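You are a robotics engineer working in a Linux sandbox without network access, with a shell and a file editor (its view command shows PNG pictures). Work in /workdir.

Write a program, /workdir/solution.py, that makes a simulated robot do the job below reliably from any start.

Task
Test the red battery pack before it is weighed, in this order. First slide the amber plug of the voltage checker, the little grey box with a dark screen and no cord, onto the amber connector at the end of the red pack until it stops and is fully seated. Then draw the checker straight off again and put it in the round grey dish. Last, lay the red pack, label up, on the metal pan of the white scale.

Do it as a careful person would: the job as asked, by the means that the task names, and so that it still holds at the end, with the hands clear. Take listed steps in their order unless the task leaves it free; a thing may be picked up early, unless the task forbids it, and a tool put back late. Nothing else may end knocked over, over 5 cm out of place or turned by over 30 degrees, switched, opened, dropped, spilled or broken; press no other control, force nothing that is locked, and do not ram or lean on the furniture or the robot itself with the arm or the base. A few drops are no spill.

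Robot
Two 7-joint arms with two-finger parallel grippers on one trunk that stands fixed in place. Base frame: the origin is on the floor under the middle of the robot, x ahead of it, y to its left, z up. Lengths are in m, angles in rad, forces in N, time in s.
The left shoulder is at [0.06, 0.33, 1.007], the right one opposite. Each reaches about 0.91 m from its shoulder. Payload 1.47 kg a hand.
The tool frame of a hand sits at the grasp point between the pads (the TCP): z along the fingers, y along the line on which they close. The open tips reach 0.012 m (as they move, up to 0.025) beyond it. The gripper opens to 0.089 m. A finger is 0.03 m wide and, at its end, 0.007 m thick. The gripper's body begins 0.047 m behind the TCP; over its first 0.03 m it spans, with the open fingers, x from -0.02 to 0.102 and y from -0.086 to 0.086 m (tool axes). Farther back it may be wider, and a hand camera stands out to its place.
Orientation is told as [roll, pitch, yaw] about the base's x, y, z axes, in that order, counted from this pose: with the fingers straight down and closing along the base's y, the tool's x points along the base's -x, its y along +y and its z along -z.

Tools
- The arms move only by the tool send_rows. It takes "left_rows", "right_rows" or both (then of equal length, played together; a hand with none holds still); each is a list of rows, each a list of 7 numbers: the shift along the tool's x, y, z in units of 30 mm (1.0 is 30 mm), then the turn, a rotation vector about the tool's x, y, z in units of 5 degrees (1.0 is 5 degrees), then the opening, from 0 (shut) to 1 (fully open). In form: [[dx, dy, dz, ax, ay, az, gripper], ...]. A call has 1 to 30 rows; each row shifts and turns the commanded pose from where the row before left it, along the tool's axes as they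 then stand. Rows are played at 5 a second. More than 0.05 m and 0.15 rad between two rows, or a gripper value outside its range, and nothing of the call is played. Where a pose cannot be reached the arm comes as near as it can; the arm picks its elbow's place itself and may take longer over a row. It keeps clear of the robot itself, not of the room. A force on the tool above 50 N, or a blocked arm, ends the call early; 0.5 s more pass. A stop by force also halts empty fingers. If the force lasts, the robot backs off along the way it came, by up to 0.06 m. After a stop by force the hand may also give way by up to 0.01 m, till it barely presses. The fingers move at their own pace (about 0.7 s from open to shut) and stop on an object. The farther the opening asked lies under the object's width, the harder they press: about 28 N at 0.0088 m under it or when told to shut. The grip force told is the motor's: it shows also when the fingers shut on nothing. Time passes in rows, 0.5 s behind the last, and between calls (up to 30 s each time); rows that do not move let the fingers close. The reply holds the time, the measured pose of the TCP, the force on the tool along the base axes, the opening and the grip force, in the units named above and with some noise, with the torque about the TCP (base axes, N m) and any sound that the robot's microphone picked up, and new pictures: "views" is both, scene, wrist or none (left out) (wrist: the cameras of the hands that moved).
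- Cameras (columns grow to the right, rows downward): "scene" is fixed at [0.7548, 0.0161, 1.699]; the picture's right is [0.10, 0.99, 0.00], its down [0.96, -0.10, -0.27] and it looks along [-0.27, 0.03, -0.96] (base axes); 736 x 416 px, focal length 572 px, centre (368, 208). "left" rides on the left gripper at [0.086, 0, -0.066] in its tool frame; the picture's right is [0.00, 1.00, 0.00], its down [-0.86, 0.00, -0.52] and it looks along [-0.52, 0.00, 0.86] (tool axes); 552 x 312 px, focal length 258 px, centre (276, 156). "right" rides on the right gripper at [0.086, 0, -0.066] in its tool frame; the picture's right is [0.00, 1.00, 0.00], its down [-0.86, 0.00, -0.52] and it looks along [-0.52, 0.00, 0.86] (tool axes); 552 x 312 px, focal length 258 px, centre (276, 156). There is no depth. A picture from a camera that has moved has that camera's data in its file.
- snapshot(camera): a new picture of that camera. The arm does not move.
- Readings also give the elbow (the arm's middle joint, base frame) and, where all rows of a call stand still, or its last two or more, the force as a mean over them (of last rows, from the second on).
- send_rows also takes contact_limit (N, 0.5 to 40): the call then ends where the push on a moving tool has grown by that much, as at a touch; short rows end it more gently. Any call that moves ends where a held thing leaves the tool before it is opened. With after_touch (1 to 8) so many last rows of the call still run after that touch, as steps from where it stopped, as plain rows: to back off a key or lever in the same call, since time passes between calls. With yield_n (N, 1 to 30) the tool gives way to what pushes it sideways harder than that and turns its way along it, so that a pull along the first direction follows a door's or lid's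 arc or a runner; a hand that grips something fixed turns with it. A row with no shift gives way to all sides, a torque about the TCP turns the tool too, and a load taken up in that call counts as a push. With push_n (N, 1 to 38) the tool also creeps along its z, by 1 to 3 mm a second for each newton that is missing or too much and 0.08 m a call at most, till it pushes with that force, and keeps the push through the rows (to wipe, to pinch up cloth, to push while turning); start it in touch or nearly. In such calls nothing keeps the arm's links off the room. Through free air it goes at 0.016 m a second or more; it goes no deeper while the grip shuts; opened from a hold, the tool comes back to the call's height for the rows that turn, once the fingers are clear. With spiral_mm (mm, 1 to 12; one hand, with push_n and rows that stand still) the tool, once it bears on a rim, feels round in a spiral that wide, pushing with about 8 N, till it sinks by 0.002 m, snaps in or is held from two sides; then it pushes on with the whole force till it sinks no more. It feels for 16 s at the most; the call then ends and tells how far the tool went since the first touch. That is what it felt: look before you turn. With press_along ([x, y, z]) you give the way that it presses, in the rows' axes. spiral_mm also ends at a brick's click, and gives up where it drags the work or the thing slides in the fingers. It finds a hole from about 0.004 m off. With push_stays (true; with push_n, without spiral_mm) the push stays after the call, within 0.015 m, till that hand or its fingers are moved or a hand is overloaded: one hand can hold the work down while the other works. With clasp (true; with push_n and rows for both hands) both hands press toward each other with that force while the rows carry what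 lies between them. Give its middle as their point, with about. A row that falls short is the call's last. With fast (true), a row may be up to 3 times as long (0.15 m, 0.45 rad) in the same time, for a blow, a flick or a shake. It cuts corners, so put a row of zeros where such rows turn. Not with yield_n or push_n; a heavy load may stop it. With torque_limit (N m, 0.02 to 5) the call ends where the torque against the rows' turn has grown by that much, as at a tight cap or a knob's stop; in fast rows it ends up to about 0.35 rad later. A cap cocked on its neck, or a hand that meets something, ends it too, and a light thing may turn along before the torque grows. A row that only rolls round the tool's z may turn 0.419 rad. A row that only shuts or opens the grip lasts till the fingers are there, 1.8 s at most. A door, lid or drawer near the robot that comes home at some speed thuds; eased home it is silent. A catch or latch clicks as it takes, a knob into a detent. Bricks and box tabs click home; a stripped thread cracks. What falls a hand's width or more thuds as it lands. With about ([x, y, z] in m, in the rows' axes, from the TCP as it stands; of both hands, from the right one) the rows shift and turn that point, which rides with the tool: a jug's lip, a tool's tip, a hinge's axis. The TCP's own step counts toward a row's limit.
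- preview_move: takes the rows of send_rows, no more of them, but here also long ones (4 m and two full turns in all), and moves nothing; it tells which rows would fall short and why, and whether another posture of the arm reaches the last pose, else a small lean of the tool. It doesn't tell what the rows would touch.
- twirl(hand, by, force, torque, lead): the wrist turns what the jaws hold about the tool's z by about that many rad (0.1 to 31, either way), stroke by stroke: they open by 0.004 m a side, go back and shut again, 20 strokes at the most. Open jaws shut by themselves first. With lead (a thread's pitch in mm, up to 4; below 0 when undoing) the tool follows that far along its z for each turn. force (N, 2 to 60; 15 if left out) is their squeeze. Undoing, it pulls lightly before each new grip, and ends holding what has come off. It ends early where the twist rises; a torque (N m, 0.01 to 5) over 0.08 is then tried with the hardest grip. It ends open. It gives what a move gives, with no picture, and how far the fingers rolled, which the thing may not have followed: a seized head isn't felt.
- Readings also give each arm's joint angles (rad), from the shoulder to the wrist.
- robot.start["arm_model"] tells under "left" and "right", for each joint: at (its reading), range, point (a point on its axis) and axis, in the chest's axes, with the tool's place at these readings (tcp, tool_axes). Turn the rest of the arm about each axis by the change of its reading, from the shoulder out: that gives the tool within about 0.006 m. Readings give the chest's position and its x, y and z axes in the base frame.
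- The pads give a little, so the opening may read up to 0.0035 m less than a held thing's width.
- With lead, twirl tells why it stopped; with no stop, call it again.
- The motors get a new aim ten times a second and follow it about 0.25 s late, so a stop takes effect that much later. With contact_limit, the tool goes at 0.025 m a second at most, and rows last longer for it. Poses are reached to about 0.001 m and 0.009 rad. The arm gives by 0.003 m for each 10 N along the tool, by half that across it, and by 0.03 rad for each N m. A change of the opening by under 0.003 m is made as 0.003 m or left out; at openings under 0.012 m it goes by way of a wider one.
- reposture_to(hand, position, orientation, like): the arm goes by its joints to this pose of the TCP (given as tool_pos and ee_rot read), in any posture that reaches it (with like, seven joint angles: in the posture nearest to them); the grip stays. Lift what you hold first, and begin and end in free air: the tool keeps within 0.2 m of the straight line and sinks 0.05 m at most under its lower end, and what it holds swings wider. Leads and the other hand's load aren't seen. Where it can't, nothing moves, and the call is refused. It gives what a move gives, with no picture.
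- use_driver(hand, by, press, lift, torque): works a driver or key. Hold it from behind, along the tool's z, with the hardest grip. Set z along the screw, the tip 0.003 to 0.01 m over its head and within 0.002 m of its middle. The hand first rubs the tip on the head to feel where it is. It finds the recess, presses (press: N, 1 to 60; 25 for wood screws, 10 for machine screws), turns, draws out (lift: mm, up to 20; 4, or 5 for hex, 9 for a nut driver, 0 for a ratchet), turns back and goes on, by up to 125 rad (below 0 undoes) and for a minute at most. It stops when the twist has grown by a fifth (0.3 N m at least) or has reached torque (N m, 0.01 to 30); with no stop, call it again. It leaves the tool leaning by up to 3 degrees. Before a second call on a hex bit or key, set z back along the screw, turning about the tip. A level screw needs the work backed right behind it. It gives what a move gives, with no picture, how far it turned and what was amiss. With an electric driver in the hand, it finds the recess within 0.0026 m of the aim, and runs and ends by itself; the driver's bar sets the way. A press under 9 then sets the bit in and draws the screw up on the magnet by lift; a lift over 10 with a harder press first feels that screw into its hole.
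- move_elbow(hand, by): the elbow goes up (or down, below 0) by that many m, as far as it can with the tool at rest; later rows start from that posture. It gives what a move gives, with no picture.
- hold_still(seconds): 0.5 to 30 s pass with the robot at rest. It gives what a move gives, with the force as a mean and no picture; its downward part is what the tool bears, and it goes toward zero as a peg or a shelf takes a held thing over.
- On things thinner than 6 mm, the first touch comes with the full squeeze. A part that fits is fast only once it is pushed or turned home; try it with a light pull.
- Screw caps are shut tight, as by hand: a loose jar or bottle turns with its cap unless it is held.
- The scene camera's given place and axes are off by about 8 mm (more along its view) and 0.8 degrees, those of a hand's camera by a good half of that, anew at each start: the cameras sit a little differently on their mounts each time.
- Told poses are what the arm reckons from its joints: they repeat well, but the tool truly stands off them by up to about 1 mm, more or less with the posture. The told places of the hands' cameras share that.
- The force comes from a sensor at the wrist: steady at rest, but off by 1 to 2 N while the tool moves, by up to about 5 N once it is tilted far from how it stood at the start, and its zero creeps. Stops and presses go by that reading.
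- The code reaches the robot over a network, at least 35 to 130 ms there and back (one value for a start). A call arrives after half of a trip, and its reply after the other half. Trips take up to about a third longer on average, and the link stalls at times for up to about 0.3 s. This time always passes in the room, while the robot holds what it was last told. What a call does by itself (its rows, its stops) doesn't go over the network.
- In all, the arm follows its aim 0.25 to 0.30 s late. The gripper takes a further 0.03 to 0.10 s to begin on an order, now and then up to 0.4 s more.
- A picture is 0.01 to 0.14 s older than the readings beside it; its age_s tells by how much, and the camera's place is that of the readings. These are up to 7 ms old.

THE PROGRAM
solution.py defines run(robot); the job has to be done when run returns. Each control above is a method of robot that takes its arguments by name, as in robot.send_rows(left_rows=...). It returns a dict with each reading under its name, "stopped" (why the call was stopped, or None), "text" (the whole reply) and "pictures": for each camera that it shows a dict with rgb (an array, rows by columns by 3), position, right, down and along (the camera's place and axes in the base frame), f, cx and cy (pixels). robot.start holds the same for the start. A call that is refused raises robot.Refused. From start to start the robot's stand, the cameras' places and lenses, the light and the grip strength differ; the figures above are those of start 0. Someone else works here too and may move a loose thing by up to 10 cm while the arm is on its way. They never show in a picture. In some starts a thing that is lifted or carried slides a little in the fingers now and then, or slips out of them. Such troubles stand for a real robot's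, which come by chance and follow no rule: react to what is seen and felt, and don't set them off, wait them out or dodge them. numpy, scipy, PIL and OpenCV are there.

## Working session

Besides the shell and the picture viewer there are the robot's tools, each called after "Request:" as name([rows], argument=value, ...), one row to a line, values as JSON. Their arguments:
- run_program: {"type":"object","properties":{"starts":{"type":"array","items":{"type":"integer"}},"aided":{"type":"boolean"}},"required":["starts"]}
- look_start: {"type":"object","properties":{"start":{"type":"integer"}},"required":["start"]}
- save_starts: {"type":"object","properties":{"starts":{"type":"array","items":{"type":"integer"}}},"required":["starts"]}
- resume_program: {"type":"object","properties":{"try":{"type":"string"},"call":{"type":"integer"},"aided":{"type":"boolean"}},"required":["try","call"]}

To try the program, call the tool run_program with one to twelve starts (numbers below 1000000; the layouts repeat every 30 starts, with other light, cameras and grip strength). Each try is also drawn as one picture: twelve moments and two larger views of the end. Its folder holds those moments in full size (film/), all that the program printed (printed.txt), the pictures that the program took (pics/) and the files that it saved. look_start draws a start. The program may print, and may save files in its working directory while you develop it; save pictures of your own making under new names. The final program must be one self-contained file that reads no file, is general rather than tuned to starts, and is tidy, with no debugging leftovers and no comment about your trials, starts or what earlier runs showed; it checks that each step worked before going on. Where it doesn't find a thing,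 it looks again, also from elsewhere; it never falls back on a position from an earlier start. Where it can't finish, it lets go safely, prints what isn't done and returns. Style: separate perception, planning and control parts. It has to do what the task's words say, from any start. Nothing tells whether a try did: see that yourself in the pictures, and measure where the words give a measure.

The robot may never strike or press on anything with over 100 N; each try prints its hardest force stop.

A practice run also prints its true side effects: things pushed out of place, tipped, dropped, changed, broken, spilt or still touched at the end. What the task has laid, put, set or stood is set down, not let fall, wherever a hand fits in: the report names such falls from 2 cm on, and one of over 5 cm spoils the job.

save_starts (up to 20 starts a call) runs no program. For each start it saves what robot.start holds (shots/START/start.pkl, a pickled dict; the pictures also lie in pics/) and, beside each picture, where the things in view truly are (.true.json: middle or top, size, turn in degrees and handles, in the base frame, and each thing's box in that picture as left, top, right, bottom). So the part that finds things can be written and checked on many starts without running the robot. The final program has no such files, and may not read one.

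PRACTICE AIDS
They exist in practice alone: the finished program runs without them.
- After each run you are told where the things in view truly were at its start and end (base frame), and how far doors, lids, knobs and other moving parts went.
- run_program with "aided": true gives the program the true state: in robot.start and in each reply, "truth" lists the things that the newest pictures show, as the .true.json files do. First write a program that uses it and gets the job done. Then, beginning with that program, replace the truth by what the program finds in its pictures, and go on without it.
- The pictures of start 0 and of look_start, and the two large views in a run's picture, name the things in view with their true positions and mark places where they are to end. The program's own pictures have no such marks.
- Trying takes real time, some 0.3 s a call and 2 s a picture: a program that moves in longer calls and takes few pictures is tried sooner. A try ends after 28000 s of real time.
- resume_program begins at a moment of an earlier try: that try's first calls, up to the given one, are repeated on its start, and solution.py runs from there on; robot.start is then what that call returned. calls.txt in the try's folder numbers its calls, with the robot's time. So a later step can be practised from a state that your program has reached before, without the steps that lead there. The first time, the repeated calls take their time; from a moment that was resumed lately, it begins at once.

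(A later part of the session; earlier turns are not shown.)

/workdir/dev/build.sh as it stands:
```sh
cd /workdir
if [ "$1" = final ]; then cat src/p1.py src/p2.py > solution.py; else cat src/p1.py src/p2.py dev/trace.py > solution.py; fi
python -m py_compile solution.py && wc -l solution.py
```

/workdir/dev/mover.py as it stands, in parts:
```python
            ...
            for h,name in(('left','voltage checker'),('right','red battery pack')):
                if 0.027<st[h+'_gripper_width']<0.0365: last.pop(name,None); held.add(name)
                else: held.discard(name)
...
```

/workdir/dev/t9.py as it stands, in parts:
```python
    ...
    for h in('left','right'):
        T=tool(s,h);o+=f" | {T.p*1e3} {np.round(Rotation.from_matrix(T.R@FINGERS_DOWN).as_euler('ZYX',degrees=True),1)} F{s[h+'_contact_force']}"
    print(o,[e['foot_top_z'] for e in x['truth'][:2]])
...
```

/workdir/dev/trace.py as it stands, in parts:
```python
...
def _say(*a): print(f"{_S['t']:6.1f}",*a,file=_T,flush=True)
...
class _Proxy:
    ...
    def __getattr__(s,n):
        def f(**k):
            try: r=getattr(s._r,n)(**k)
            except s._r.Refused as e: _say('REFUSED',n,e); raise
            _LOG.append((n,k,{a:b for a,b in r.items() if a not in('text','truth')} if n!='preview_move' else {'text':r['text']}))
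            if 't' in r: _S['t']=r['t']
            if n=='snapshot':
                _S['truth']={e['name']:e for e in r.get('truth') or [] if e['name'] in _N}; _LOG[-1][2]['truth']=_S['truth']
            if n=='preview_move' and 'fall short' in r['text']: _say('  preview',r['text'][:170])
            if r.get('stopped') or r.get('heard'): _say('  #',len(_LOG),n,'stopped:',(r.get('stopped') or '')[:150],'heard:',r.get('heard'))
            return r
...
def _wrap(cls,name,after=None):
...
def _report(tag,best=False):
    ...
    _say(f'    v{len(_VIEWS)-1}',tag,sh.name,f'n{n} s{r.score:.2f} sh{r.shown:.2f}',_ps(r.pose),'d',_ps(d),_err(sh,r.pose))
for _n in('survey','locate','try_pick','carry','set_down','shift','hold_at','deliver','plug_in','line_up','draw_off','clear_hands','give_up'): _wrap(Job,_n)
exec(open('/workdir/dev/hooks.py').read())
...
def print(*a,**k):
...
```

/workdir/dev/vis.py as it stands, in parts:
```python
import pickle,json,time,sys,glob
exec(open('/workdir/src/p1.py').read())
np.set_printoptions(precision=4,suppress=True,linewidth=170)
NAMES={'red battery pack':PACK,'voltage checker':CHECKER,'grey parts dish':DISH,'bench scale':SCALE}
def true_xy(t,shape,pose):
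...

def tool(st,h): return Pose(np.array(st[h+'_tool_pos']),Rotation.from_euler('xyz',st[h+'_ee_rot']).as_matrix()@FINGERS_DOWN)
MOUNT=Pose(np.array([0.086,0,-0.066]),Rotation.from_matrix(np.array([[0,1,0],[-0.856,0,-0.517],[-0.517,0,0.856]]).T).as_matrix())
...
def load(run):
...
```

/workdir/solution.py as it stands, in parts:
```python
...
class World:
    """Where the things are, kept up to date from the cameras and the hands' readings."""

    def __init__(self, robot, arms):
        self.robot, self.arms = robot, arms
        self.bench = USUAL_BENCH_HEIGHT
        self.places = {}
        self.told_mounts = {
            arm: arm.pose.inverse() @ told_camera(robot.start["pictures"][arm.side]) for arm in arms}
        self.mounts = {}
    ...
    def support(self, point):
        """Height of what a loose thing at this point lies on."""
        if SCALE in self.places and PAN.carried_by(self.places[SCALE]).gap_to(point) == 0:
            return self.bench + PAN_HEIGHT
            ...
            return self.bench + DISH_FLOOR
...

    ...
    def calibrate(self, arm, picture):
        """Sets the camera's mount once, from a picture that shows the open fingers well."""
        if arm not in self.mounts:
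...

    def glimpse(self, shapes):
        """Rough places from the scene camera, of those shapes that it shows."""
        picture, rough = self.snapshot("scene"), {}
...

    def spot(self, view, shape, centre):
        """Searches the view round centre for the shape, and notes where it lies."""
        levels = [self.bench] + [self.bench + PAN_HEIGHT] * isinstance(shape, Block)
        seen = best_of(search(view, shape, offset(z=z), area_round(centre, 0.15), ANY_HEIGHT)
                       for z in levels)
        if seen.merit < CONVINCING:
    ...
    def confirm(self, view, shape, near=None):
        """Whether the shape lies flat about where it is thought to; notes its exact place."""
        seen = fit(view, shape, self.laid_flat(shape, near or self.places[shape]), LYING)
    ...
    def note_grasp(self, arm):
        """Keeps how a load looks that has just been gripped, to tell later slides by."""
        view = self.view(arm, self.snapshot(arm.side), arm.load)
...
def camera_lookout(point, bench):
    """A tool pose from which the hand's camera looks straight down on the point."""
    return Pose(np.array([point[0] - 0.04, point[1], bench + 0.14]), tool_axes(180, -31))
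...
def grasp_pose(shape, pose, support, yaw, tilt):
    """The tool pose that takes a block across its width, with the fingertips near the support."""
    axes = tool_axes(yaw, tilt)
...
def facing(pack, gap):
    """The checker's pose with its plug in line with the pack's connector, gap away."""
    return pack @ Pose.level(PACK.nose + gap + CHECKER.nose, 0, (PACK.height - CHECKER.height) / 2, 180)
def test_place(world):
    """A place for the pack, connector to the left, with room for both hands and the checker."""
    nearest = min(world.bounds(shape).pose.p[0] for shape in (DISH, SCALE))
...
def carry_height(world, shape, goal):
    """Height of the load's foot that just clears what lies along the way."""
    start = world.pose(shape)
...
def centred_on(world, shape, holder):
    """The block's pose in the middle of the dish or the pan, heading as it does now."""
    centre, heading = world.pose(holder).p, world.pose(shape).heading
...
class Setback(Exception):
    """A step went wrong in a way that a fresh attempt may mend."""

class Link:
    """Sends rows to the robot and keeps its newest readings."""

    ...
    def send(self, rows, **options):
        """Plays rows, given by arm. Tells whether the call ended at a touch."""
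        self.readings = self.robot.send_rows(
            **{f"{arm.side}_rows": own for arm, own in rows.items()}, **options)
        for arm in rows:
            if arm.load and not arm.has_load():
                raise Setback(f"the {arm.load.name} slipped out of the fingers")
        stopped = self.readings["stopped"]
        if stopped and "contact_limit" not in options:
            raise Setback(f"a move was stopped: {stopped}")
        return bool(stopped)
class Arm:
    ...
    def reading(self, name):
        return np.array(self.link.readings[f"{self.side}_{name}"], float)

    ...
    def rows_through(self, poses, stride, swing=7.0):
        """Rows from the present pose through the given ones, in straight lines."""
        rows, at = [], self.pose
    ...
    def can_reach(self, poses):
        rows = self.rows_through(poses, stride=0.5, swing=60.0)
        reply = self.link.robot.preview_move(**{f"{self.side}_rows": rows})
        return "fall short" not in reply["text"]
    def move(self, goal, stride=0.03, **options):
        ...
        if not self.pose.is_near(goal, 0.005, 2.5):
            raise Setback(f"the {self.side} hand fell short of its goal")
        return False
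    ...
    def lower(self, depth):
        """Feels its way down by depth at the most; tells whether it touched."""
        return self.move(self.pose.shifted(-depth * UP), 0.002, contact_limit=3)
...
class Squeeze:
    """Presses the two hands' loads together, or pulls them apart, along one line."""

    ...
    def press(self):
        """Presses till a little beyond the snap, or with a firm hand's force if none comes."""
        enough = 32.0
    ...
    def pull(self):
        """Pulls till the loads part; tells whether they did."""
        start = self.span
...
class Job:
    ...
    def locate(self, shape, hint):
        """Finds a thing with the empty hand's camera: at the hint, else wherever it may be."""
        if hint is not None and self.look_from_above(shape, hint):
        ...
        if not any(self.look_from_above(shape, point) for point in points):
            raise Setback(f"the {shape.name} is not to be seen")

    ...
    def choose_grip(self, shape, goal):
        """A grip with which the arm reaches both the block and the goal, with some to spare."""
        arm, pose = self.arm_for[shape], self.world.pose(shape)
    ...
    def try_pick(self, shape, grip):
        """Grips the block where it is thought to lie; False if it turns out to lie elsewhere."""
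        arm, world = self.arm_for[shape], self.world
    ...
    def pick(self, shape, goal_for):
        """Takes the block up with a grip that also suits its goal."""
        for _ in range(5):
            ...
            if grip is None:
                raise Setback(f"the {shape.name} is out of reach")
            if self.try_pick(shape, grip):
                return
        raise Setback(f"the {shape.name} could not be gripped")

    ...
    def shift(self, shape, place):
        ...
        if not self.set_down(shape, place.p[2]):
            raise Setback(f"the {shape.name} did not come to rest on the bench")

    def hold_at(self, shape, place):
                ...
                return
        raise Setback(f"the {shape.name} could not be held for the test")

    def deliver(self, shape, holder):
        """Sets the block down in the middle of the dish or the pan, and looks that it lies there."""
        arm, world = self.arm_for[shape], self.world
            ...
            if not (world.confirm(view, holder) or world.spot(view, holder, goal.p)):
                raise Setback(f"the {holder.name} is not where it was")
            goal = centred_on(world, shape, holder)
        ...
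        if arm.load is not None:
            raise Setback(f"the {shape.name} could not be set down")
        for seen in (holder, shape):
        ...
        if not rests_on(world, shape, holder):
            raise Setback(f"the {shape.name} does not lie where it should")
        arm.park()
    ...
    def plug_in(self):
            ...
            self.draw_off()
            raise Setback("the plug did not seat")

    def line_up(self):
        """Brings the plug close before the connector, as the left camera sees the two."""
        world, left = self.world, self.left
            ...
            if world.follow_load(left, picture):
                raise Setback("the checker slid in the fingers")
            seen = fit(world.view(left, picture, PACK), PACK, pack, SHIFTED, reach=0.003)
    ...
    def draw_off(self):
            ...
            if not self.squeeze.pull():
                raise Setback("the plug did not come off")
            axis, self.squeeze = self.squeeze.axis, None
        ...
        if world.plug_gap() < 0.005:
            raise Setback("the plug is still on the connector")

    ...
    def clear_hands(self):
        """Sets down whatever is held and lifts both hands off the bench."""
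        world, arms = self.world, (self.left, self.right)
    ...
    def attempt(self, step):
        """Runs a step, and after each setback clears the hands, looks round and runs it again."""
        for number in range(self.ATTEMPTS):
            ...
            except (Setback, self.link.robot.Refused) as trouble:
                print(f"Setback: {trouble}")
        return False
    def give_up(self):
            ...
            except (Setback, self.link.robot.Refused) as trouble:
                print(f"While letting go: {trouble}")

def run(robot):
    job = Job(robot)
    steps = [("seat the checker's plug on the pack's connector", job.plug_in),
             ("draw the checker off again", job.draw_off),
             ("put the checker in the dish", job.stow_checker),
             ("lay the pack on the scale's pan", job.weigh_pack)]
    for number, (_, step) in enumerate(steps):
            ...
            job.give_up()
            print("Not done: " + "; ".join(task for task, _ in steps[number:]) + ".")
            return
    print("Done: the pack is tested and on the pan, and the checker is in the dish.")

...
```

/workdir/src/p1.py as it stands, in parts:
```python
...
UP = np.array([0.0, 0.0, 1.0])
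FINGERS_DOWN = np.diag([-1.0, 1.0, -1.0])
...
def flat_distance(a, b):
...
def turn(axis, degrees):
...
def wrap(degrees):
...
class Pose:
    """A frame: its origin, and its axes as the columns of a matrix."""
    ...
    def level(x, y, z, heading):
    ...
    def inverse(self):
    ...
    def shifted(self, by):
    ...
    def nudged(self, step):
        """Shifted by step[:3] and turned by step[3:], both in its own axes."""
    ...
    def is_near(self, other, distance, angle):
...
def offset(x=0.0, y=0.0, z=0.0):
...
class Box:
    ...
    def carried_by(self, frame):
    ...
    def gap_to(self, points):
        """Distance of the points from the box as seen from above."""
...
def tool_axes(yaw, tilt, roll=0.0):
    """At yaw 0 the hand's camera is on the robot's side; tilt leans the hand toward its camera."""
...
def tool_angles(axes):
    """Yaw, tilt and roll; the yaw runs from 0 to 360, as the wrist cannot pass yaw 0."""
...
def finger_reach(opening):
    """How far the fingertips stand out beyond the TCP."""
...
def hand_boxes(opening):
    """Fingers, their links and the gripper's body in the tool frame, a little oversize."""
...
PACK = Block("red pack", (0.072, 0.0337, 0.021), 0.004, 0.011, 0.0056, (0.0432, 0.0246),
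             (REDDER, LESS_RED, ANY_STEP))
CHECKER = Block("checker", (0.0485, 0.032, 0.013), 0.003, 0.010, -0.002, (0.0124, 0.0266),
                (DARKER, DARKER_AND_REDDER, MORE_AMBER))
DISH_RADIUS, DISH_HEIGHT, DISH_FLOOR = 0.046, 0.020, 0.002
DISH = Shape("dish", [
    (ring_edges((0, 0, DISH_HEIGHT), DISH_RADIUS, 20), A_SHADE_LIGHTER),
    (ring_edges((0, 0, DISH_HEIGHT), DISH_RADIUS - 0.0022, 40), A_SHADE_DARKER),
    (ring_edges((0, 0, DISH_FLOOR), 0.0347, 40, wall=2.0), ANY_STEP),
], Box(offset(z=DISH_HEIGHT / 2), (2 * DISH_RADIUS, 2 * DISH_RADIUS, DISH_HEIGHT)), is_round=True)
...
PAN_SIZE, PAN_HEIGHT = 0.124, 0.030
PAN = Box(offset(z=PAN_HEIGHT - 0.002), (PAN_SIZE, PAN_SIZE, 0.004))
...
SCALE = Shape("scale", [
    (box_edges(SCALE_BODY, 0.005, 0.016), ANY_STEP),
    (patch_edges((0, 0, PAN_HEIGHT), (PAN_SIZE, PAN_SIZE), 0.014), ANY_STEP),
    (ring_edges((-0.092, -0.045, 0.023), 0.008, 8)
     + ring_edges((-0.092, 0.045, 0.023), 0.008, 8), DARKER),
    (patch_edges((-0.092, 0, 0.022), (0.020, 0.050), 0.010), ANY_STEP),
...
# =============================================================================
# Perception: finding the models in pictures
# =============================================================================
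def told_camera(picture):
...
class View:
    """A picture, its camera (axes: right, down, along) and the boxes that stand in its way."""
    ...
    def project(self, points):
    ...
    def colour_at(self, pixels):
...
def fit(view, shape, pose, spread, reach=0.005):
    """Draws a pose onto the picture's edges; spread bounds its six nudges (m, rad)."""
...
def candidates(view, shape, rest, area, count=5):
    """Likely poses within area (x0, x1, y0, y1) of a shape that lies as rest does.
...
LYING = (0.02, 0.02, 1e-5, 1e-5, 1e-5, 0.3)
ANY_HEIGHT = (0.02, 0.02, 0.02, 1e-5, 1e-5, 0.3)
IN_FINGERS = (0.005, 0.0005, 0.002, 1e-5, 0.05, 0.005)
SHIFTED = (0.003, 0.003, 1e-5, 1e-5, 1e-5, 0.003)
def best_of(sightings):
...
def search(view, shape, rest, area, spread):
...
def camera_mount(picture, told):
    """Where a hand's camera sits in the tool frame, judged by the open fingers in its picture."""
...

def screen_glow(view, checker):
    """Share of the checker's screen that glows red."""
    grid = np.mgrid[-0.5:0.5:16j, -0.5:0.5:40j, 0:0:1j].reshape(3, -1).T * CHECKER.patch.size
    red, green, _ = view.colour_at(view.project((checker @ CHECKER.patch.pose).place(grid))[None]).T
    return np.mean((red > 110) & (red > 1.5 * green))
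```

```bash
cd /workdir; cp src/p2.py src/p2_v1.py; python - <<'EOF'
s=open('src/p1.py').read()
s=s.replace("IN_FINGERS = (0.005, 0.0005, 0.002, 1e-5, 0.05, 0.005)","IN_FINGERS = (0.0002, 0.0005, 0.002, 1e-5, 0.01, 0.005)")
s=s.replace('''def screen_glow(view, checker):
    """Share of the checker's screen that glows red."""
    grid = np.mgrid[-0.5:0.5:16j, -0.5:0.5:40j, 0:0:1j].reshape(3, -1).T * CHECKER.patch.size
    red, green, _ = view.colour_at(view.project((checker @ CHECKER.patch.pose).place(grid))[None]).T
''','''def sag_in_fingers(view, block, gripped):
    """How far the block's lowest point has sunk from the pose in which it was gripped."""
    best, sag = 0.4, None
    for sunk, pitch in itertools.product(np.arange(0, 0.019, 0.002), (0, -0.15, 0.15)):
        guess = gripped.nudged(np.array([0, 0, -sunk, 0, pitch, 0]))
        seen = fit(view, block, guess, IN_FINGERS, reach=0.002)
        slide = gripped.inverse() @ seen.pose
        tipped = abs(slide.R[2, 0])
        if seen.score - 0.3 * tipped > best:
            best, sag = seen.score - 0.3 * tipped, tipped * block.length / 2 - slide.p[2]
    return sag


def screen_glow(view, checker):
    """Share of the checker's screen that glows red."""
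    grid = np.mgrid[-0.5:0.5:16j, -0.5:0.5:40j, 0:0:1j].reshape(3, -1).T * CHECKER.patch.size
    pixels = view.project((checker @ CHECKER.patch.pose).place(grid))
    red, green, _ = view.colour_at(pixels[None]).T
''')
open('src/p1.py','w').write(s)
EOF
cat > src/p2.py <<'EOF'


# =============================================================================
# Perception: what is known of the bench
# =============================================================================

USUAL_BENCH_HEIGHT = 0.75
WORK_AREA = (0.40, 0.95, -0.55, 0.55)
CONVINCING = 0.5


def area_round(point, reach):
    return point[0] - reach, point[0] + reach, point[1] - reach, point[1] + reach


class World:
    """Where the things are, kept up to date from the cameras and the hands' readings."""

    def __init__(self, robot, arms):
        self.robot, self.arms = robot, arms
        self.bench = USUAL_BENCH_HEIGHT
        self.places = {}        # where each thing last lay
        self.mounts = {}        # each hand's camera in its tool frame
        self.first_seen = {}    # each hand's load in its tool frame, as it looked when gripped
        self.told_mounts = {
            arm: arm.pose.inverse() @ told_camera(robot.start["pictures"][arm.side])
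            for arm in arms}

    def pose(self, shape):
        for arm in self.arms:
            if arm.load is shape:
                return arm.load_pose
        return self.places.get(shape)

    def bounds(self, shape):
        return shape.bounds.carried_by(self.pose(shape))

    def support(self, point):
        """Height of what a loose thing at this point lies on."""
        if SCALE in self.places and PAN.carried_by(self.places[SCALE]).gap_to(point) == 0:
            return self.bench + PAN_HEIGHT
        if DISH in self.places and flat_distance(point, self.places[DISH].p) < DISH_RADIUS / 2:
            return self.bench + DISH_FLOOR
        return self.bench

    def laid_flat(self, shape, pose):
        height = self.support(pose.p) if isinstance(shape, Block) else self.bench
        return Pose.level(*pose.p[:2], height, pose.heading)

    def rests_on(self, shape, holder):
        distance = flat_distance(self.pose(shape).p, self.pose(holder).p)
        return distance < (0.012 if holder is DISH else 0.03)

    def plug_touches(self):
        """Whether the checker's plug is on, or right at, the pack's connector."""
        tip = (self.pose(PACK).inverse() @ self.pose(CHECKER)).place((CHECKER.nose, 0, 0))
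        return -0.011 < tip[0] - PACK.nose < 0.003 and abs(tip[1]) < 0.006

    def snapshot(self, camera):
        return self.robot.snapshot(camera=camera)["pictures"][camera]

    def obstacles(self, shape):
        boxes = []
        for arm in self.arms:
            boxes += [box.carried_by(arm.pose) for box in hand_boxes(arm.width)]
            if arm.load not in (None, shape):
                boxes += [box.carried_by(arm.load_pose) for box in arm.load.solids]
        return boxes

    def view(self, arm, shape, picture=None):
        """What the arm's camera shows, for finding the shape in it."""
        picture = picture or self.snapshot(arm.side)
        return View(picture, arm.pose @ self.mounts[arm], self.obstacles(shape))

    def calibrate(self, arm, picture):
        """Sets the camera's mount once, from a picture that shows the open fingers well."""
        if arm not in self.mounts:
            mount = camera_mount(picture, self.told_mounts[arm])
            if mount.merit > 0.75:
                self.mounts[arm] = mount.pose
        return arm in self.mounts

    def glimpse(self, shapes):
        """Rough places from the scene camera, of those shapes that it shows."""
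        picture, rough = self.snapshot("scene"), {}
        view = View(picture, told_camera(picture), self.obstacles(None))
        for shape in shapes:
            seen = search(view, shape, offset(z=self.bench), WORK_AREA, LYING)
            if seen.merit > 0.9 * CONVINCING:
                rough[shape] = seen.pose.p
        return rough

    def spot(self, view, shape, centre):
        """Searches the view round centre for the shape, and notes where it lies.

        The first full view of the dish and of the scale also tells the bench's height.
        """
        levels = [self.bench] + [self.bench + PAN_HEIGHT] * isinstance(shape, Block)
        seen = best_of(search(view, shape, offset(z=z), area_round(centre, 0.15), ANY_HEIGHT)
                       for z in levels)
        if seen.merit < CONVINCING:
            return False
        if shape not in self.places and not isinstance(shape, Block) and seen.shown > 0.7:
            self.bench = np.mean([seen.pose.p[2]] + [
                self.places[other].p[2] for other in (DISH, SCALE) if other in self.places])
        return self.confirm(view, shape, seen.pose)

    def confirm(self, view, shape, near=None):
        """Whether the shape lies flat about where it is thought to; notes its exact place."""
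        seen = fit(view, shape, self.laid_flat(shape, near or self.places[shape]), LYING)
        if seen.merit >= CONVINCING:
            self.places[shape] = seen.pose
        return seen.merit >= CONVINCING

    def find_again(self, view, shape):
        return self.confirm(view, shape) or self.spot(view, shape, self.places[shape].p)

    def note_grasp(self, arm):
        """Keeps how a load looks that has just been gripped, to tell later slides by."""
        seen = fit(self.view(arm, arm.load), arm.load, arm.load_pose, IN_FINGERS, reach=0.002)
        self.first_seen[arm] = arm.pose.inverse() @ seen.pose

    def follow_load(self, arm, picture=None):
        """Looks how far the load has slid down in the fingers."""
        view = self.view(arm, arm.load, picture)
        sag = sag_in_fingers(view, arm.load, arm.pose @ self.first_seen[arm])
        if sag is not None and sag > arm.sag + 0.0015:
            arm.sag = sag


# =============================================================================
# Planning
# =============================================================================

HOVER = 0.04             # of the fingertips over a grasp
TIP_CLEARANCE = 0.002    # of the shut fingertips over the support
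LOAD_CLEARANCE = 0.011   # of a carried thing over what lies along its way
TEST_GRIP = (0, 12.0)    # from behind, the hands leaning apart while pack and checker meet
TEST_GAP = 0.03          # between plug and connector as the two are taken up
HANDY_SPOT = np.array([0.61, -0.05])    # within easy reach of both hands


def camera_lookout(point, bench):
    """A tool pose from which the hand's camera looks straight down on the point."""
    return Pose(np.array([point[0] - 0.04, point[1], bench + 0.14]), tool_axes(180, -31))


def lookout_points(side):
    sign = 1 if side == "left" else -1
    return [np.array([x, sign * y]) for y in (0.3, 0.1, -0.1) for x in (0.58, 0.74)]


def carrying_grips(pose):
    """Grips, as (turn from the block's heading, tilt), the most upright first."""
    turns = sorted((0, 180), key=lambda t: abs(wrap(pose.heading + t - 180)))
    return [(t, tilt) for tilt in (0, -8, 8, -16, 16, -24, -32, -40)
            for t in turns if abs(wrap(pose.heading + t - 180)) < 125]


def grasp_pose(world, shape, grip):
    """The tool pose that takes a block across its width, with the fingertips near the support."""
    pose, (turned, tilt) = world.pose(shape), grip
    axes = tool_axes(pose.heading + turned, tilt)
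    tip = pose.place((0.003 if shape is CHECKER else 0.0, 0.0, 0.0))
    tip[2] = world.support(pose.p) + TIP_CLEARANCE + 0.0135 * abs(np.sin(np.radians(tilt)))
    return Pose(tip - finger_reach(shape.width) * axes[:, 2], axes)


def facing(pack, gap):
    """The checker's pose with its plug in line with the pack's connector, gap away."""
    lift = (PACK.height - CHECKER.height) / 2
    return pack @ Pose.level(PACK.nose + gap + CHECKER.nose, 0, lift, 180)


def waiting_place(world, pack):
    """Where the checker lies on the bench before it is taken up for the test."""
    return world.laid_flat(CHECKER, facing(pack, TEST_GAP))


def test_place(world):
    """A place for the pack, connector to the left, with room for both hands and the checker."""
    nearest = min(world.bounds(shape).pose.p[0] for shape in (DISH, SCALE))
    options = []
    for x, y in itertools.product(nearest + np.arange(0, 0.09, 0.01), np.arange(-0.3, 0.2, 0.01)):
        place = Pose.level(x, y, world.bench, 90)
        checker = facing(place, TEST_GAP)
        line = np.linspace(place.place((-0.02, 0, 0)), checker.place((-0.02, 0, 0)), 6)
        room = min(world.bounds(DISH).gap_to(line).min(), world.bounds(SCALE).gap_to(line).min(),
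                   world.bounds(PACK).gap_to(checker.p))
        options.append((flat_distance(place.p, HANDY_SPOT) + 10 * max(0, 0.06 - room), place))
    return min(options, key=lambda option: option[0])[1]


def carry_height(world, shape, goal):
    """Height of the load's foot that just clears what lies along the way."""
    start = world.pose(shape)
    way, sweep = np.linspace(start.p, goal.p, 30), np.hypot(shape.nose, shape.width / 2) + 0.005
    tops = [world.pose(other).p[2] + other.bounds.size[2] for other in (PACK, CHECKER, DISH, SCALE)
            if other is not shape and world.bounds(other).gap_to(way).min() < sweep]
    return max([goal.p[2], *tops]) + LOAD_CLEARANCE


def centred_on(world, shape, holder):
    """The block's pose in the middle of the dish or the pan, heading as it does now."""
    centre, heading = world.pose(holder).p, world.pose(shape).heading
    middle = Pose.level(*centre[:2], world.support(centre), heading)
    return middle @ offset(-0.0033 if shape is CHECKER else -0.0055)


# =============================================================================
# Control
# =============================================================================

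FULL_OPENING = 0.089
PARKING_POSTURE = [0.0, 0.0, 0.0, 2.3, 0.0, 0.8, 0.5]


class Setback(Exception):
    """A step went wrong in a way that a fresh attempt may mend."""


class Link:
    """Sends rows to the robot and keeps its newest readings."""

    def __init__(self, robot):
        self.robot, self.readings = robot, robot.start

    def send(self, rows, **options):
        """Plays rows, given by arm. Tells whether the call ended at a touch."""
        self.readings = self.robot.send_rows(
            **{f"{arm.side}_rows": own for arm, own in rows.items()}, **options)
        for arm in rows:
            if arm.load and not arm.has_load():
                raise Setback(f"the {arm.load.name} slipped out of the fingers")
        stopped = self.readings["stopped"]
        if stopped and "contact_limit" not in options:
            raise Setback(f"a move was stopped: {stopped}")
        return bool(stopped)


class Arm:
    def __init__(self, link, side):
        self.link, self.side = link, side
        self.opening = FULL_OPENING
        self.load = None     # the shape in the fingers
        self.grasp = None    # its pose in the tool frame as it was gripped
        self.sag = 0.0       # how far it has slid down since

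    def reading(self, name):
        return np.array(self.link.readings[f"{self.side}_{name}"], float)

    @property
    def pose(self):
        turned = Rotation.from_euler("xyz", self.reading("ee_rot")).as_matrix()
        return Pose(self.reading("tool_pos"), turned @ FINGERS_DOWN)

    @property
    def load_pose(self):
        return self.pose @ self.grasp @ offset(z=-self.sag)

    @property
    def width(self):
        return float(self.reading("gripper_width"))

    @property
    def force(self):
        return self.reading("contact_force")

    def has_load(self):
        return self.load is not None and abs(self.width - self.load.width) < 0.004

    def row(self, step=offset()):
        turned = np.degrees(Rotation.from_matrix(step.R).as_rotvec())
        return np.r_[step.p / 0.03, turned / 5, self.opening / FULL_OPENING].tolist()

    def rows_through(self, poses, stride, swing=7.0):
        """Rows from the present pose through the given ones, in straight lines."""
        rows, at = [], self.pose
        for goal in poses:
            first, last = (np.r_[pose.p, tool_angles(pose.R)] for pose in (at, goal))
            count = max(1, int(np.ceil(max(np.linalg.norm((last - first)[:3]) / stride,
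                                           np.abs(last - first)[3:].sum() / swing))))
            for place in np.linspace(first, last, count + 1)[1:]:
                ahead = Pose(place[:3], tool_axes(*place[3:]))
                rows.append(self.row(at.inverse() @ ahead))
                at = ahead
        return rows

    def can_reach(self, poses):
        rows = self.rows_through(poses, stride=0.5, swing=60.0)
        reply = self.link.robot.preview_move(**{f"{self.side}_rows": rows})
        return "fall short" not in reply["text"]

    def move(self, goal, stride=0.03, **options):
        """Goes to the goal or, with a contact_limit, till a touch; tells whether it touched."""
        rows = self.rows_through([goal], stride) + [self.row()]
        for first in range(0, len(rows), 30):
            if self.link.send({self: rows[first:first + 30]}, **options):
                return True
        if not self.pose.is_near(goal, 0.005, 2.5):
            raise Setback(f"the {self.side} hand fell short of its goal")
        return False

    def tool_pose_for(self, load_pose):
        return load_pose @ self.load_pose.inverse() @ self.pose

    def move_load(self, goal, stride=0.02):
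        self.move(self.tool_pose_for(goal), stride)

    def rise(self, height):
        if height > 0.001:
            self.move(self.pose.shifted(height * UP), 0.015)

    def lower(self, depth):
        """Feels its way down by depth at the most; tells whether it touched."""
        return self.move(self.pose.shifted(-depth * UP), 0.002, contact_limit=3)

    def set_opening(self, opening):
        self.opening = opening
        self.link.send({self: [self.row()]})

    def withdraw(self):
        self.rise(HOVER)
        self.set_opening(FULL_OPENING)

    def park(self, bench):
        """Goes aside, out of the scene camera's view and the other hand's way."""
        self.rise(bench + 0.12 - self.pose.p[2])
        sign = 1 if self.side == "left" else -1
        turned = Rotation.from_matrix(tool_axes(180, -10) @ FINGERS_DOWN).as_euler("xyz")
        self.link.readings = self.link.robot.reposture_to(
            hand=self.side, position=[0.5, sign * 0.36, bench + 0.22],
            orientation=turned.tolist(), like=PARKING_POSTURE)


class Squeeze:
    """Presses the two hands' loads together, or pulls them apart, along one line."""

    STEP = 0.0015

    def __init__(self, link, left, right):
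        self.link, self.left, self.right = link, left, right
        self.axis = right.load_pose.R[:, 0]
        self.tare = left.force - right.force
        self.snapped = False

    @property
    def force(self):
        return (self.left.force - self.right.force - self.tare) @ self.axis / 2

    @property
    def span(self):
        return (self.left.pose.p - self.right.pose.p) @ self.axis

    def close_by(self, distance):
        self.link.send({arm: [arm.row(offset(*arm.pose.R.T @ self.axis * sign * distance))]
                        for arm, sign in ((self.left, -1), (self.right, 1))})
        self.snapped |= "snap" in str(self.link.readings.get("heard"))

    def press(self):
        """Presses till a little beyond the snap, or with a firm hand's force if none comes."""
        enough = 32.0
        for _ in range(40):
            self.close_by(self.STEP)
            if self.snapped:
                enough = min(enough, max(20.0, self.force + 4.0))
            if self.force >= enough:
                return

    def pull(self):
        """Pulls till the loads part; tells whether they did."""
        parted = self.span + 0.008
        for _ in range(40):
            self.close_by(-self.STEP)
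            if self.span > parted or self.force < -35.0:
                break
        return self.span > parted

    def ease(self):
        for _ in range(12):
            if abs(self.force) < 2.0:
                return
            self.close_by(np.clip(-0.0004 * self.force, -0.003, 0.003))


# =============================================================================
# The job
# =============================================================================

class Job:
    """The right hand deals with the pack and the scale, the left with the checker and the dish."""

    ATTEMPTS = 8

    def __init__(self, robot):
        self.link = Link(robot)
        self.left, self.right = Arm(self.link, "left"), Arm(self.link, "right")
        self.arm_for = {PACK: self.right, SCALE: self.right, CHECKER: self.left, DISH: self.left}
        self.world = World(robot, (self.left, self.right))
        self.squeeze = None    # set while the hands hold pack and checker together

    # ---- Looking ------------------------------------------------------------

    def look_from_above(self, shape, point):
        arm, world = self.arm_for[shape], self.world
        lookout = camera_lookout(point, world.bench)
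        if not arm.can_reach([lookout]):
            return False
        arm.move(lookout)
        picture = world.snapshot(arm.side)
        return (world.calibrate(arm, picture)
                and world.spot(world.view(arm, shape, picture), shape, point))

    def locate(self, shape, hint):
        """Finds a thing with the empty hand's camera: at the hint, else wherever it may be."""
        if hint is not None and self.look_from_above(shape, hint):
            return
        if self.left.load or self.right.load:
            raise Setback(f"the {shape.name} is not where it was")
        arm = self.arm_for[shape]
        arm.park(self.world.bench)
        points = [*self.world.glimpse([shape]).values(), *lookout_points(arm.side)]
        if not any(self.look_from_above(shape, point) for point in points):
            raise Setback(f"the {shape.name} is not to be seen")

    def survey(self):
        world = self.world
        for arm in (self.right, self.left):
            arm.park(world.bench)
        hints = {shape: pose.p for shape, pose in world.places.items()}
        hints.update(world.glimpse(self.arm_for))
        for holder, block in ((SCALE, PACK), (DISH, CHECKER)):
            for shape in (holder, block):
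                self.locate(shape, hints.get(shape))
            self.arm_for[block].park(world.bench)

    # ---- Taking up and setting down -----------------------------------------

    def choose_grip(self, shape, goal):
        """A grip with which the arm reaches both the block and the goal, with some to spare."""
        arm, pose = self.arm_for[shape], self.world.pose(shape)
        spare = np.array([0.02, 0.0, -0.005])
        for grip in carrying_grips(pose):
            grasp = grasp_pose(self.world, shape, grip)
            if arm.can_reach([grasp.shifted(HOVER * UP), grasp.shifted(spare),
                              (goal @ pose.inverse() @ grasp).shifted(spare)]):
                return grip
        raise Setback(f"the {shape.name} is out of reach")

    def try_pick(self, shape, grip):
        """Grips the block where it is thought to lie; False if it turns out to lie elsewhere."""
        arm, world = self.arm_for[shape], self.world
        aimed = world.pose(shape)
        arm.move(grasp_pose(world, shape, grip).shifted(HOVER * UP))
        if not world.find_again(world.view(arm, shape), shape):
            self.locate(shape, aimed.p)
            return False
        if not world.pose(shape).is_near(aimed, 0.006, 4):
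            return False

        grasp = grasp_pose(world, shape, grip)
        arm.set_opening(shape.width + 0.016)
        arm.move(grasp.shifted(HOVER * UP))
        touched = arm.move(grasp, 0.004, contact_limit=4)
        if touched and arm.pose.p[2] < grasp.p[2] + 0.004:
            arm.rise(2 * TIP_CLEARANCE)
        elif touched or not world.confirm(world.view(arm, shape), shape):
            arm.withdraw()
            return False

        arm.set_opening(0.0)
        if abs(arm.width - shape.width) > 0.003:
            arm.set_opening(min(FULL_OPENING, max(arm.width, shape.width) + 0.016))
            arm.withdraw()
            return False
        # Shutting fingers centre the block and turn it square to themselves.
        centred = arm.pose.inverse().place(world.pose(shape).p) * (1, 0, 1)
        squared = arm.pose.R.T @ turn("z", tool_angles(arm.pose.R)[0] - grip[0])
        arm.load, arm.grasp, arm.sag = shape, Pose(centred, squared), 0.0
        world.note_grasp(arm)
        return True

    def pick(self, shape, goal_for):
        """Takes the block up with a grip that also suits its goal."""
        if not any(self.try_pick(shape, self.choose_grip(shape, goal_for())) for _ in range(5)):
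            raise Setback(f"the {shape.name} could not be gripped")

    def carry(self, shape, goal):
        """Brings the load over the goal in legs, and lifts it again where it has slid down."""
        arm, world = self.arm_for[shape], self.world
        start, height = arm.load_pose, carry_height(world, shape, goal)
        swing = tool_angles(arm.tool_pose_for(goal).R)[0] - tool_angles(arm.pose.R)[0]
        legs = 1 + int(flat_distance(start.p, goal.p) / 0.08)
        for share in np.arange(1, legs + 1) / legs:
            arm.rise(height - arm.load_pose.p[2])
            x, y, _ = start.p + share * (goal.p - start.p)
            arm.move_load(Pose.level(x, y, height, start.heading + share * swing))
            world.follow_load(arm)

    def set_down(self, shape, height):
        """Lowers the load till it rests; False, and back up, if that is not about at the height."""
        arm = self.arm_for[shape]
        start = arm.pose
        touched = arm.lower(arm.load_pose.p[2] - height + 0.008)
        if touched and arm.load_pose.p[2] < height + 0.012:
            self.let_go(arm)
            return True
        arm.move(start, 0.01)
        return False

    def let_go(self, arm):
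        shape = arm.load
        self.world.places[shape] = self.world.laid_flat(shape, arm.load_pose)
        arm.load = None
        arm.set_opening(shape.width + 0.007)
        arm.withdraw()

    def shift(self, shape, place):
        """Moves a block to a place on the bench, unless it lies about there."""
        if self.world.pose(shape).is_near(place, 0.008, 5):
            return
        self.pick(shape, lambda: place)
        self.carry(shape, place)
        if not self.set_down(shape, place.p[2]):
            raise Setback(f"the {shape.name} did not come to rest on the bench")

    def hold_for_test(self, shape, place):
        """Grips the block from behind, as long as it still lies about at this place."""
        for _ in range(4):
            if not self.world.pose(shape).is_near(place, 0.02, 12):
                raise Setback(f"the {shape.name} does not lie where it was put")
            if self.try_pick(shape, TEST_GRIP):
                return
        raise Setback(f"the {shape.name} could not be held for the test")

    def deliver(self, shape, holder):
        """Sets the block down in the middle of the dish or the pan, and looks that it lies there."""
        arm, world = self.arm_for[shape], self.world
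        if arm.load is None and not world.rests_on(shape, holder):
            self.pick(shape, lambda: centred_on(world, shape, holder))
        for _ in range(5):
            if arm.load is None:
                break
            self.carry(shape, centred_on(world, shape, holder))
            if not world.find_again(world.view(arm, holder), holder):
                raise Setback(f"the {holder.name} is not where it was")
            goal = centred_on(world, shape, holder)
            if flat_distance(goal.p, arm.load_pose.p) < (0.0015 if holder is DISH else 0.005):
                self.set_down(shape, goal.p[2])
        if arm.load is not None:
            raise Setback(f"the {shape.name} could not be set down")
        for thing in (holder, shape):
            self.locate(thing, world.pose(holder).p)
        if not world.rests_on(shape, holder):
            raise Setback(f"the {shape.name} does not lie where it should")
        arm.park(world.bench)

    # ---- The steps of the task ----------------------------------------------

    def plug_in(self):
        world = self.world
        if world.plug_touches():
            self.draw_off()
            raise Setback("the plug may have sat on the connector only in part")
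        place = test_place(world)
        self.shift(CHECKER, waiting_place(world, place))
        self.left.park(world.bench)
        self.shift(PACK, place)
        self.hold_for_test(PACK, place)
        self.hold_for_test(CHECKER, waiting_place(world, world.pose(PACK)))
        self.line_up()

        self.squeeze = Squeeze(self.link, self.left, self.right)
        self.squeeze.press()
        lit = screen_glow(world.view(self.left, CHECKER), world.pose(CHECKER)) > 0.04
        self.squeeze.ease()
        if not (self.squeeze.snapped or lit):
            self.draw_off()
            raise Setback("the plug did not seat")

    def line_up(self):
        """Brings the plug close before the connector, as the left camera sees the two."""
        world, left = self.world, self.left
        pack = world.pose(PACK)
        left.rise(facing(pack, 0).p[2] - left.load_pose.p[2])
        for gap in (0.02, 0.012, 0.012):
            left.move_load(facing(pack, gap), 0.005)
            picture = world.snapshot("left")
            world.follow_load(left, picture)
            if left.sag:
                raise Setback("the checker slid in the fingers")
            seen = fit(world.view(left, PACK, picture), PACK, pack, SHIFTED, reach=0.003)
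            if seen.score > CONVINCING:
                pack = seen.pose
        left.move_load(facing(pack, 0.005), 0.003)

    def draw_off(self):
        world = self.world
        if self.squeeze is None and world.plug_touches():
            for shape in (PACK, CHECKER):
                self.hold_for_test(shape, world.pose(shape))
            self.squeeze = Squeeze(self.link, self.left, self.right)
        if self.squeeze is not None:
            if not self.squeeze.pull():
                raise Setback("the plug did not come off")
            axis, self.squeeze = self.squeeze.axis, None
            self.left.move(self.left.pose.shifted(0.015 * axis), 0.005)
            for arm in (self.left, self.right):
                world.follow_load(arm)
        if world.plug_touches():
            raise Setback("the plug is still on the connector")

    def stow_checker(self):
        self.deliver(CHECKER, DISH)

    def weigh_pack(self):
        self.deliver(PACK, SCALE)

    def last_look(self):
        """With the hands clear, sees from the scene camera that nothing has moved since."""
        world = self.world
        rough = world.glimpse((CHECKER, PACK))
        for shape, holder in ((CHECKER, DISH), (PACK, SCALE)):
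            if shape not in rough or flat_distance(rough[shape], world.pose(holder).p) > 0.04:
                self.locate(shape, world.pose(holder).p)
                self.deliver(shape, holder)

    # ---- Recovery -----------------------------------------------------------

    def put_back(self, arm):
        """Sets the load down where it last lay or, failing that, right below the hand."""
        shape, world = arm.load, self.world
        try:
            if flat_distance(arm.load_pose.p, world.places[shape].p) > 0.01:
                self.carry(shape, world.places[shape])
        except Setback:
            if not arm.has_load():
                raise
        arm.lower(arm.load_pose.p[2] - world.bench + 0.008)
        self.let_go(arm)

    def clear_hands(self):
        """Sets down whatever is held and lifts both hands off the bench."""
        world, arms = self.world, (self.left, self.right)
        for arm in arms:
            if arm.load and not arm.has_load():
                world.places[arm.load] = world.laid_flat(arm.load, arm.load_pose)
                arm.load = None
        squeeze, self.squeeze = self.squeeze, None
        if squeeze:
            squeeze.ease()
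        for arm in arms:
            if arm.load and squeeze:
                self.let_go(arm)
            elif arm.load:
                self.put_back(arm)
            elif arm.pose.p[2] < world.bench + 0.1:
                arm.withdraw()

    def attempt(self, step):
        """Runs a step, and after each setback clears the hands, looks round and runs it again."""
        for number in range(self.ATTEMPTS):
            try:
                if number or not self.world.places:
                    self.clear_hands()
                    self.survey()
                step()
                return True
            except (Setback, self.link.robot.Refused) as trouble:
                print(f"Setback: {trouble}")
        return False

    def give_up(self):
        for _ in range(3):
            try:
                self.clear_hands()
                for arm in (self.right, self.left):
                    arm.park(self.world.bench)
                return
            except (Setback, self.link.robot.Refused) as trouble:
                print(f"While letting go: {trouble}")


def run(robot):
    job = Job(robot)
    steps = [("seat the checker's plug on the pack's connector", job.plug_in),
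             ("draw the checker off again", job.draw_off),
             ("put the checker in the dish", job.stow_checker),
             ("lay the pack on the scale's pan", job.weigh_pack),
             ("make sure that both still lie there", job.last_look)]
    for number, (_, step) in enumerate(steps):
        if not job.attempt(step):
            job.give_up()
            print("Not done: " + "; ".join(task for task, _ in steps[number:]) + ".")
            return
    print("Done: the pack is tested and on the pan, and the checker is in the dish.")
EOF
sed -i "s/'shift','hold_at','deliver'/'shift','hold_for_test','put_back','last_look','deliver'/" dev/trace.py
cat > dev/hooks.py <<'EOF'
_wrap(World,'confirm',lambda s,r,*a:_report(f'confirm {r}'))
_wrap(World,'follow_load',lambda s,r,arm,*a:_report(f'follow sag{arm.sag*1e3:.1f}',True))
_wrap(World,'spot',lambda s,r,*a:_report(f'spot {r}',True) if _last else 0)
_wrap(World,'calibrate',lambda s,r,*a:_report(f'calib {r}') if _last else 0)
_wrap(World,'glimpse',lambda s,r,*a:(_last.clear(),_say('    glimpse',{k.name:v[:2] for k,v in r.items()})))
_wrap(Arm,'move_load',lambda s,r,*a:_report('lineup') if _last else 0)
_wrap(Squeeze,'close_by',lambda s,r,d:_say(f'      sq {d*1e3:.1f} F{s.force:.1f} span {s.span*1e3:.1f}',s.left.force,s.right.force))
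_wrap(World,'note_grasp',lambda s,r,*a:_report('grasp'))
_glow=screen_glow
def screen_glow(*a):
    g=_glow(*a); _say('    glow',round(g,3)); return g
import os as _os
if _os.path.exists('/workdir/dev/inject.py'): exec(open('/workdir/dev/inject.py').read())
EOF
sh dev/build.sh
cat > dev/t12.py <<'EOF'
exec(open('/workdir/dev/vis.py').read())
AREA=(0.40,0.95,-0.55,0.55)
rows=[]
for s in range(int(sys.argv[1]),int(sys.argv[2])):
    st=pickle.load(open(f'/workdir/shots/{s}/start.pkl','rb')); pic=st['pictures']['scene']
    f=[x for x in glob.glob(f'/workdir/shots/{s}/**/*scene*.true.json',recursive=True)][0]; T=json.load(open(f)); T=T if isinstance(T,list) else T.get('things') or list(T.values())[0]
    T={NAMES[t['name']]:t for t in T if t['name'] in NAMES}
    ob=[b.carried_by(tool(st,h)) for h in('left','right') for b in hand_boxes(0.089)]
    v=View(pic,told_camera(pic),ob); out=[]
    for sh in (PACK,CHECKER,DISH,SCALE):
        if sh not in T: out.append('  --  '); continue
        fs=[fit(v,sh,p,LYING) for p in candidates(v,sh,offset(z=.75),AREA)]
        good=[x.merit for x in fs if np.linalg.norm(true_xy(T[sh],sh,x.pose))<0.035]; bad=[x.merit for x in fs if np.linalg.norm(true_xy(T[sh],sh,x.pose))>=0.035]
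        out.append(f"{max(good,default=0):.2f}/{max(bad,default=0):.2f}")
    print(s,*out)
EOF
(python dev/t12.py 0 20 > /tmp/a.txt &  python dev/t12.py 20 40 > /tmp/b.txt; wait); paste /tmp/a.txt /tmp/b.txt
```

```text
1225 solution.py
0 0.78/0.00 0.89/0.51 0.58/0.00 0.68/0.43	20 0.78/0.00 0.91/0.58 0.90/0.00 0.90/0.42
1 0.80/0.00 0.95/0.53 0.79/0.00 0.88/0.51	21 0.79/0.25 0.97/0.54 0.70/0.00 0.87/0.57
2 0.80/0.33 0.91/0.52 0.88/0.00 0.79/0.31	22 0.81/0.25 0.96/0.52 0.70/0.32 0.71/0.49
3 0.84/0.42 0.91/0.56 0.91/0.00 0.83/0.37	23 0.71/0.00 0.93/0.57 0.69/0.33 0.73/0.43
4 0.75/0.00 0.93/0.51 0.80/0.00 0.80/0.58	24 0.79/0.00 0.92/0.47 0.78/0.00 0.86/0.41
5 0.75/0.00 0.96/0.54 0.65/0.37 0.78/0.46	25 0.83/0.00 0.97/0.51 0.66/0.44 0.87/0.46
6 0.76/0.40 0.95/0.49 0.58/0.37 0.80/0.48	26 0.80/0.00 0.96/0.52 0.65/0.40 0.63/0.41
7 0.85/0.00 0.94/0.53 0.89/0.00 0.84/0.46	27 0.70/0.40 0.00/0.96 0.00/0.32 0.93/0.43
8 0.81/0.31 0.90/0.51 0.62/0.38 0.73/0.36	28 0.82/0.34 0.92/0.55 0.90/0.00 0.82/0.39
9 0.71/0.00 0.94/0.54 0.59/0.33 0.84/0.50	29 0.79/0.25 0.94/0.32 0.78/0.27 0.76/0.48
10 0.73/0.23 0.94/0.47 0.67/0.32 0.85/0.43	30 0.81/0.31 0.97/0.51 0.69/0.45 0.79/0.49
11 0.80/0.00 0.94/0.57 0.77/0.00 0.80/0.52	31 0.81/0.00 0.94/0.58 0.64/0.00   --  
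12 0.74/0.00 0.93/0.48 0.60/0.31 0.84/0.46	32 0.91/0.00 0.97/0.50 0.80/0.00 0.90/0.59
13 0.78/0.23 0.96/0.47 0.70/0.36 0.92/0.46	33 0.81/0.00 0.96/0.49 0.83/0.00 0.75/0.46
14 0.81/0.00 0.95/0.52 0.72/0.32 0.87/0.43	34 0.64/0.33 0.95/0.49 0.67/0.34 0.72/0.43
15 0.87/0.00 0.97/0.50 0.74/0.00 0.74/0.48	35 0.74/0.45 0.94/0.48 0.52/0.25 0.93/0.36
16 0.78/0.00 0.96/0.47 0.65/0.32 0.80/0.59	36 0.81/0.00 0.96/0.56 0.71/0.35 0.84/0.43
17 0.79/0.37 0.95/0.54 0.91/0.00 0.85/0.54	37 0.79/0.00 0.97/0.48 0.66/0.37 0.88/0.53
18 0.77/0.24 0.90/0.53 0.92/0.00 0.85/0.52	38 0.76/0.00 0.94/0.44 0.77/0.31 0.79/0.42
19 0.67/0.00 0.93/0.53 0.67/0.27 0.77/0.42	39 0.75/0.00 0.91/0.39 0.72/0.00 0.77/0.44
```

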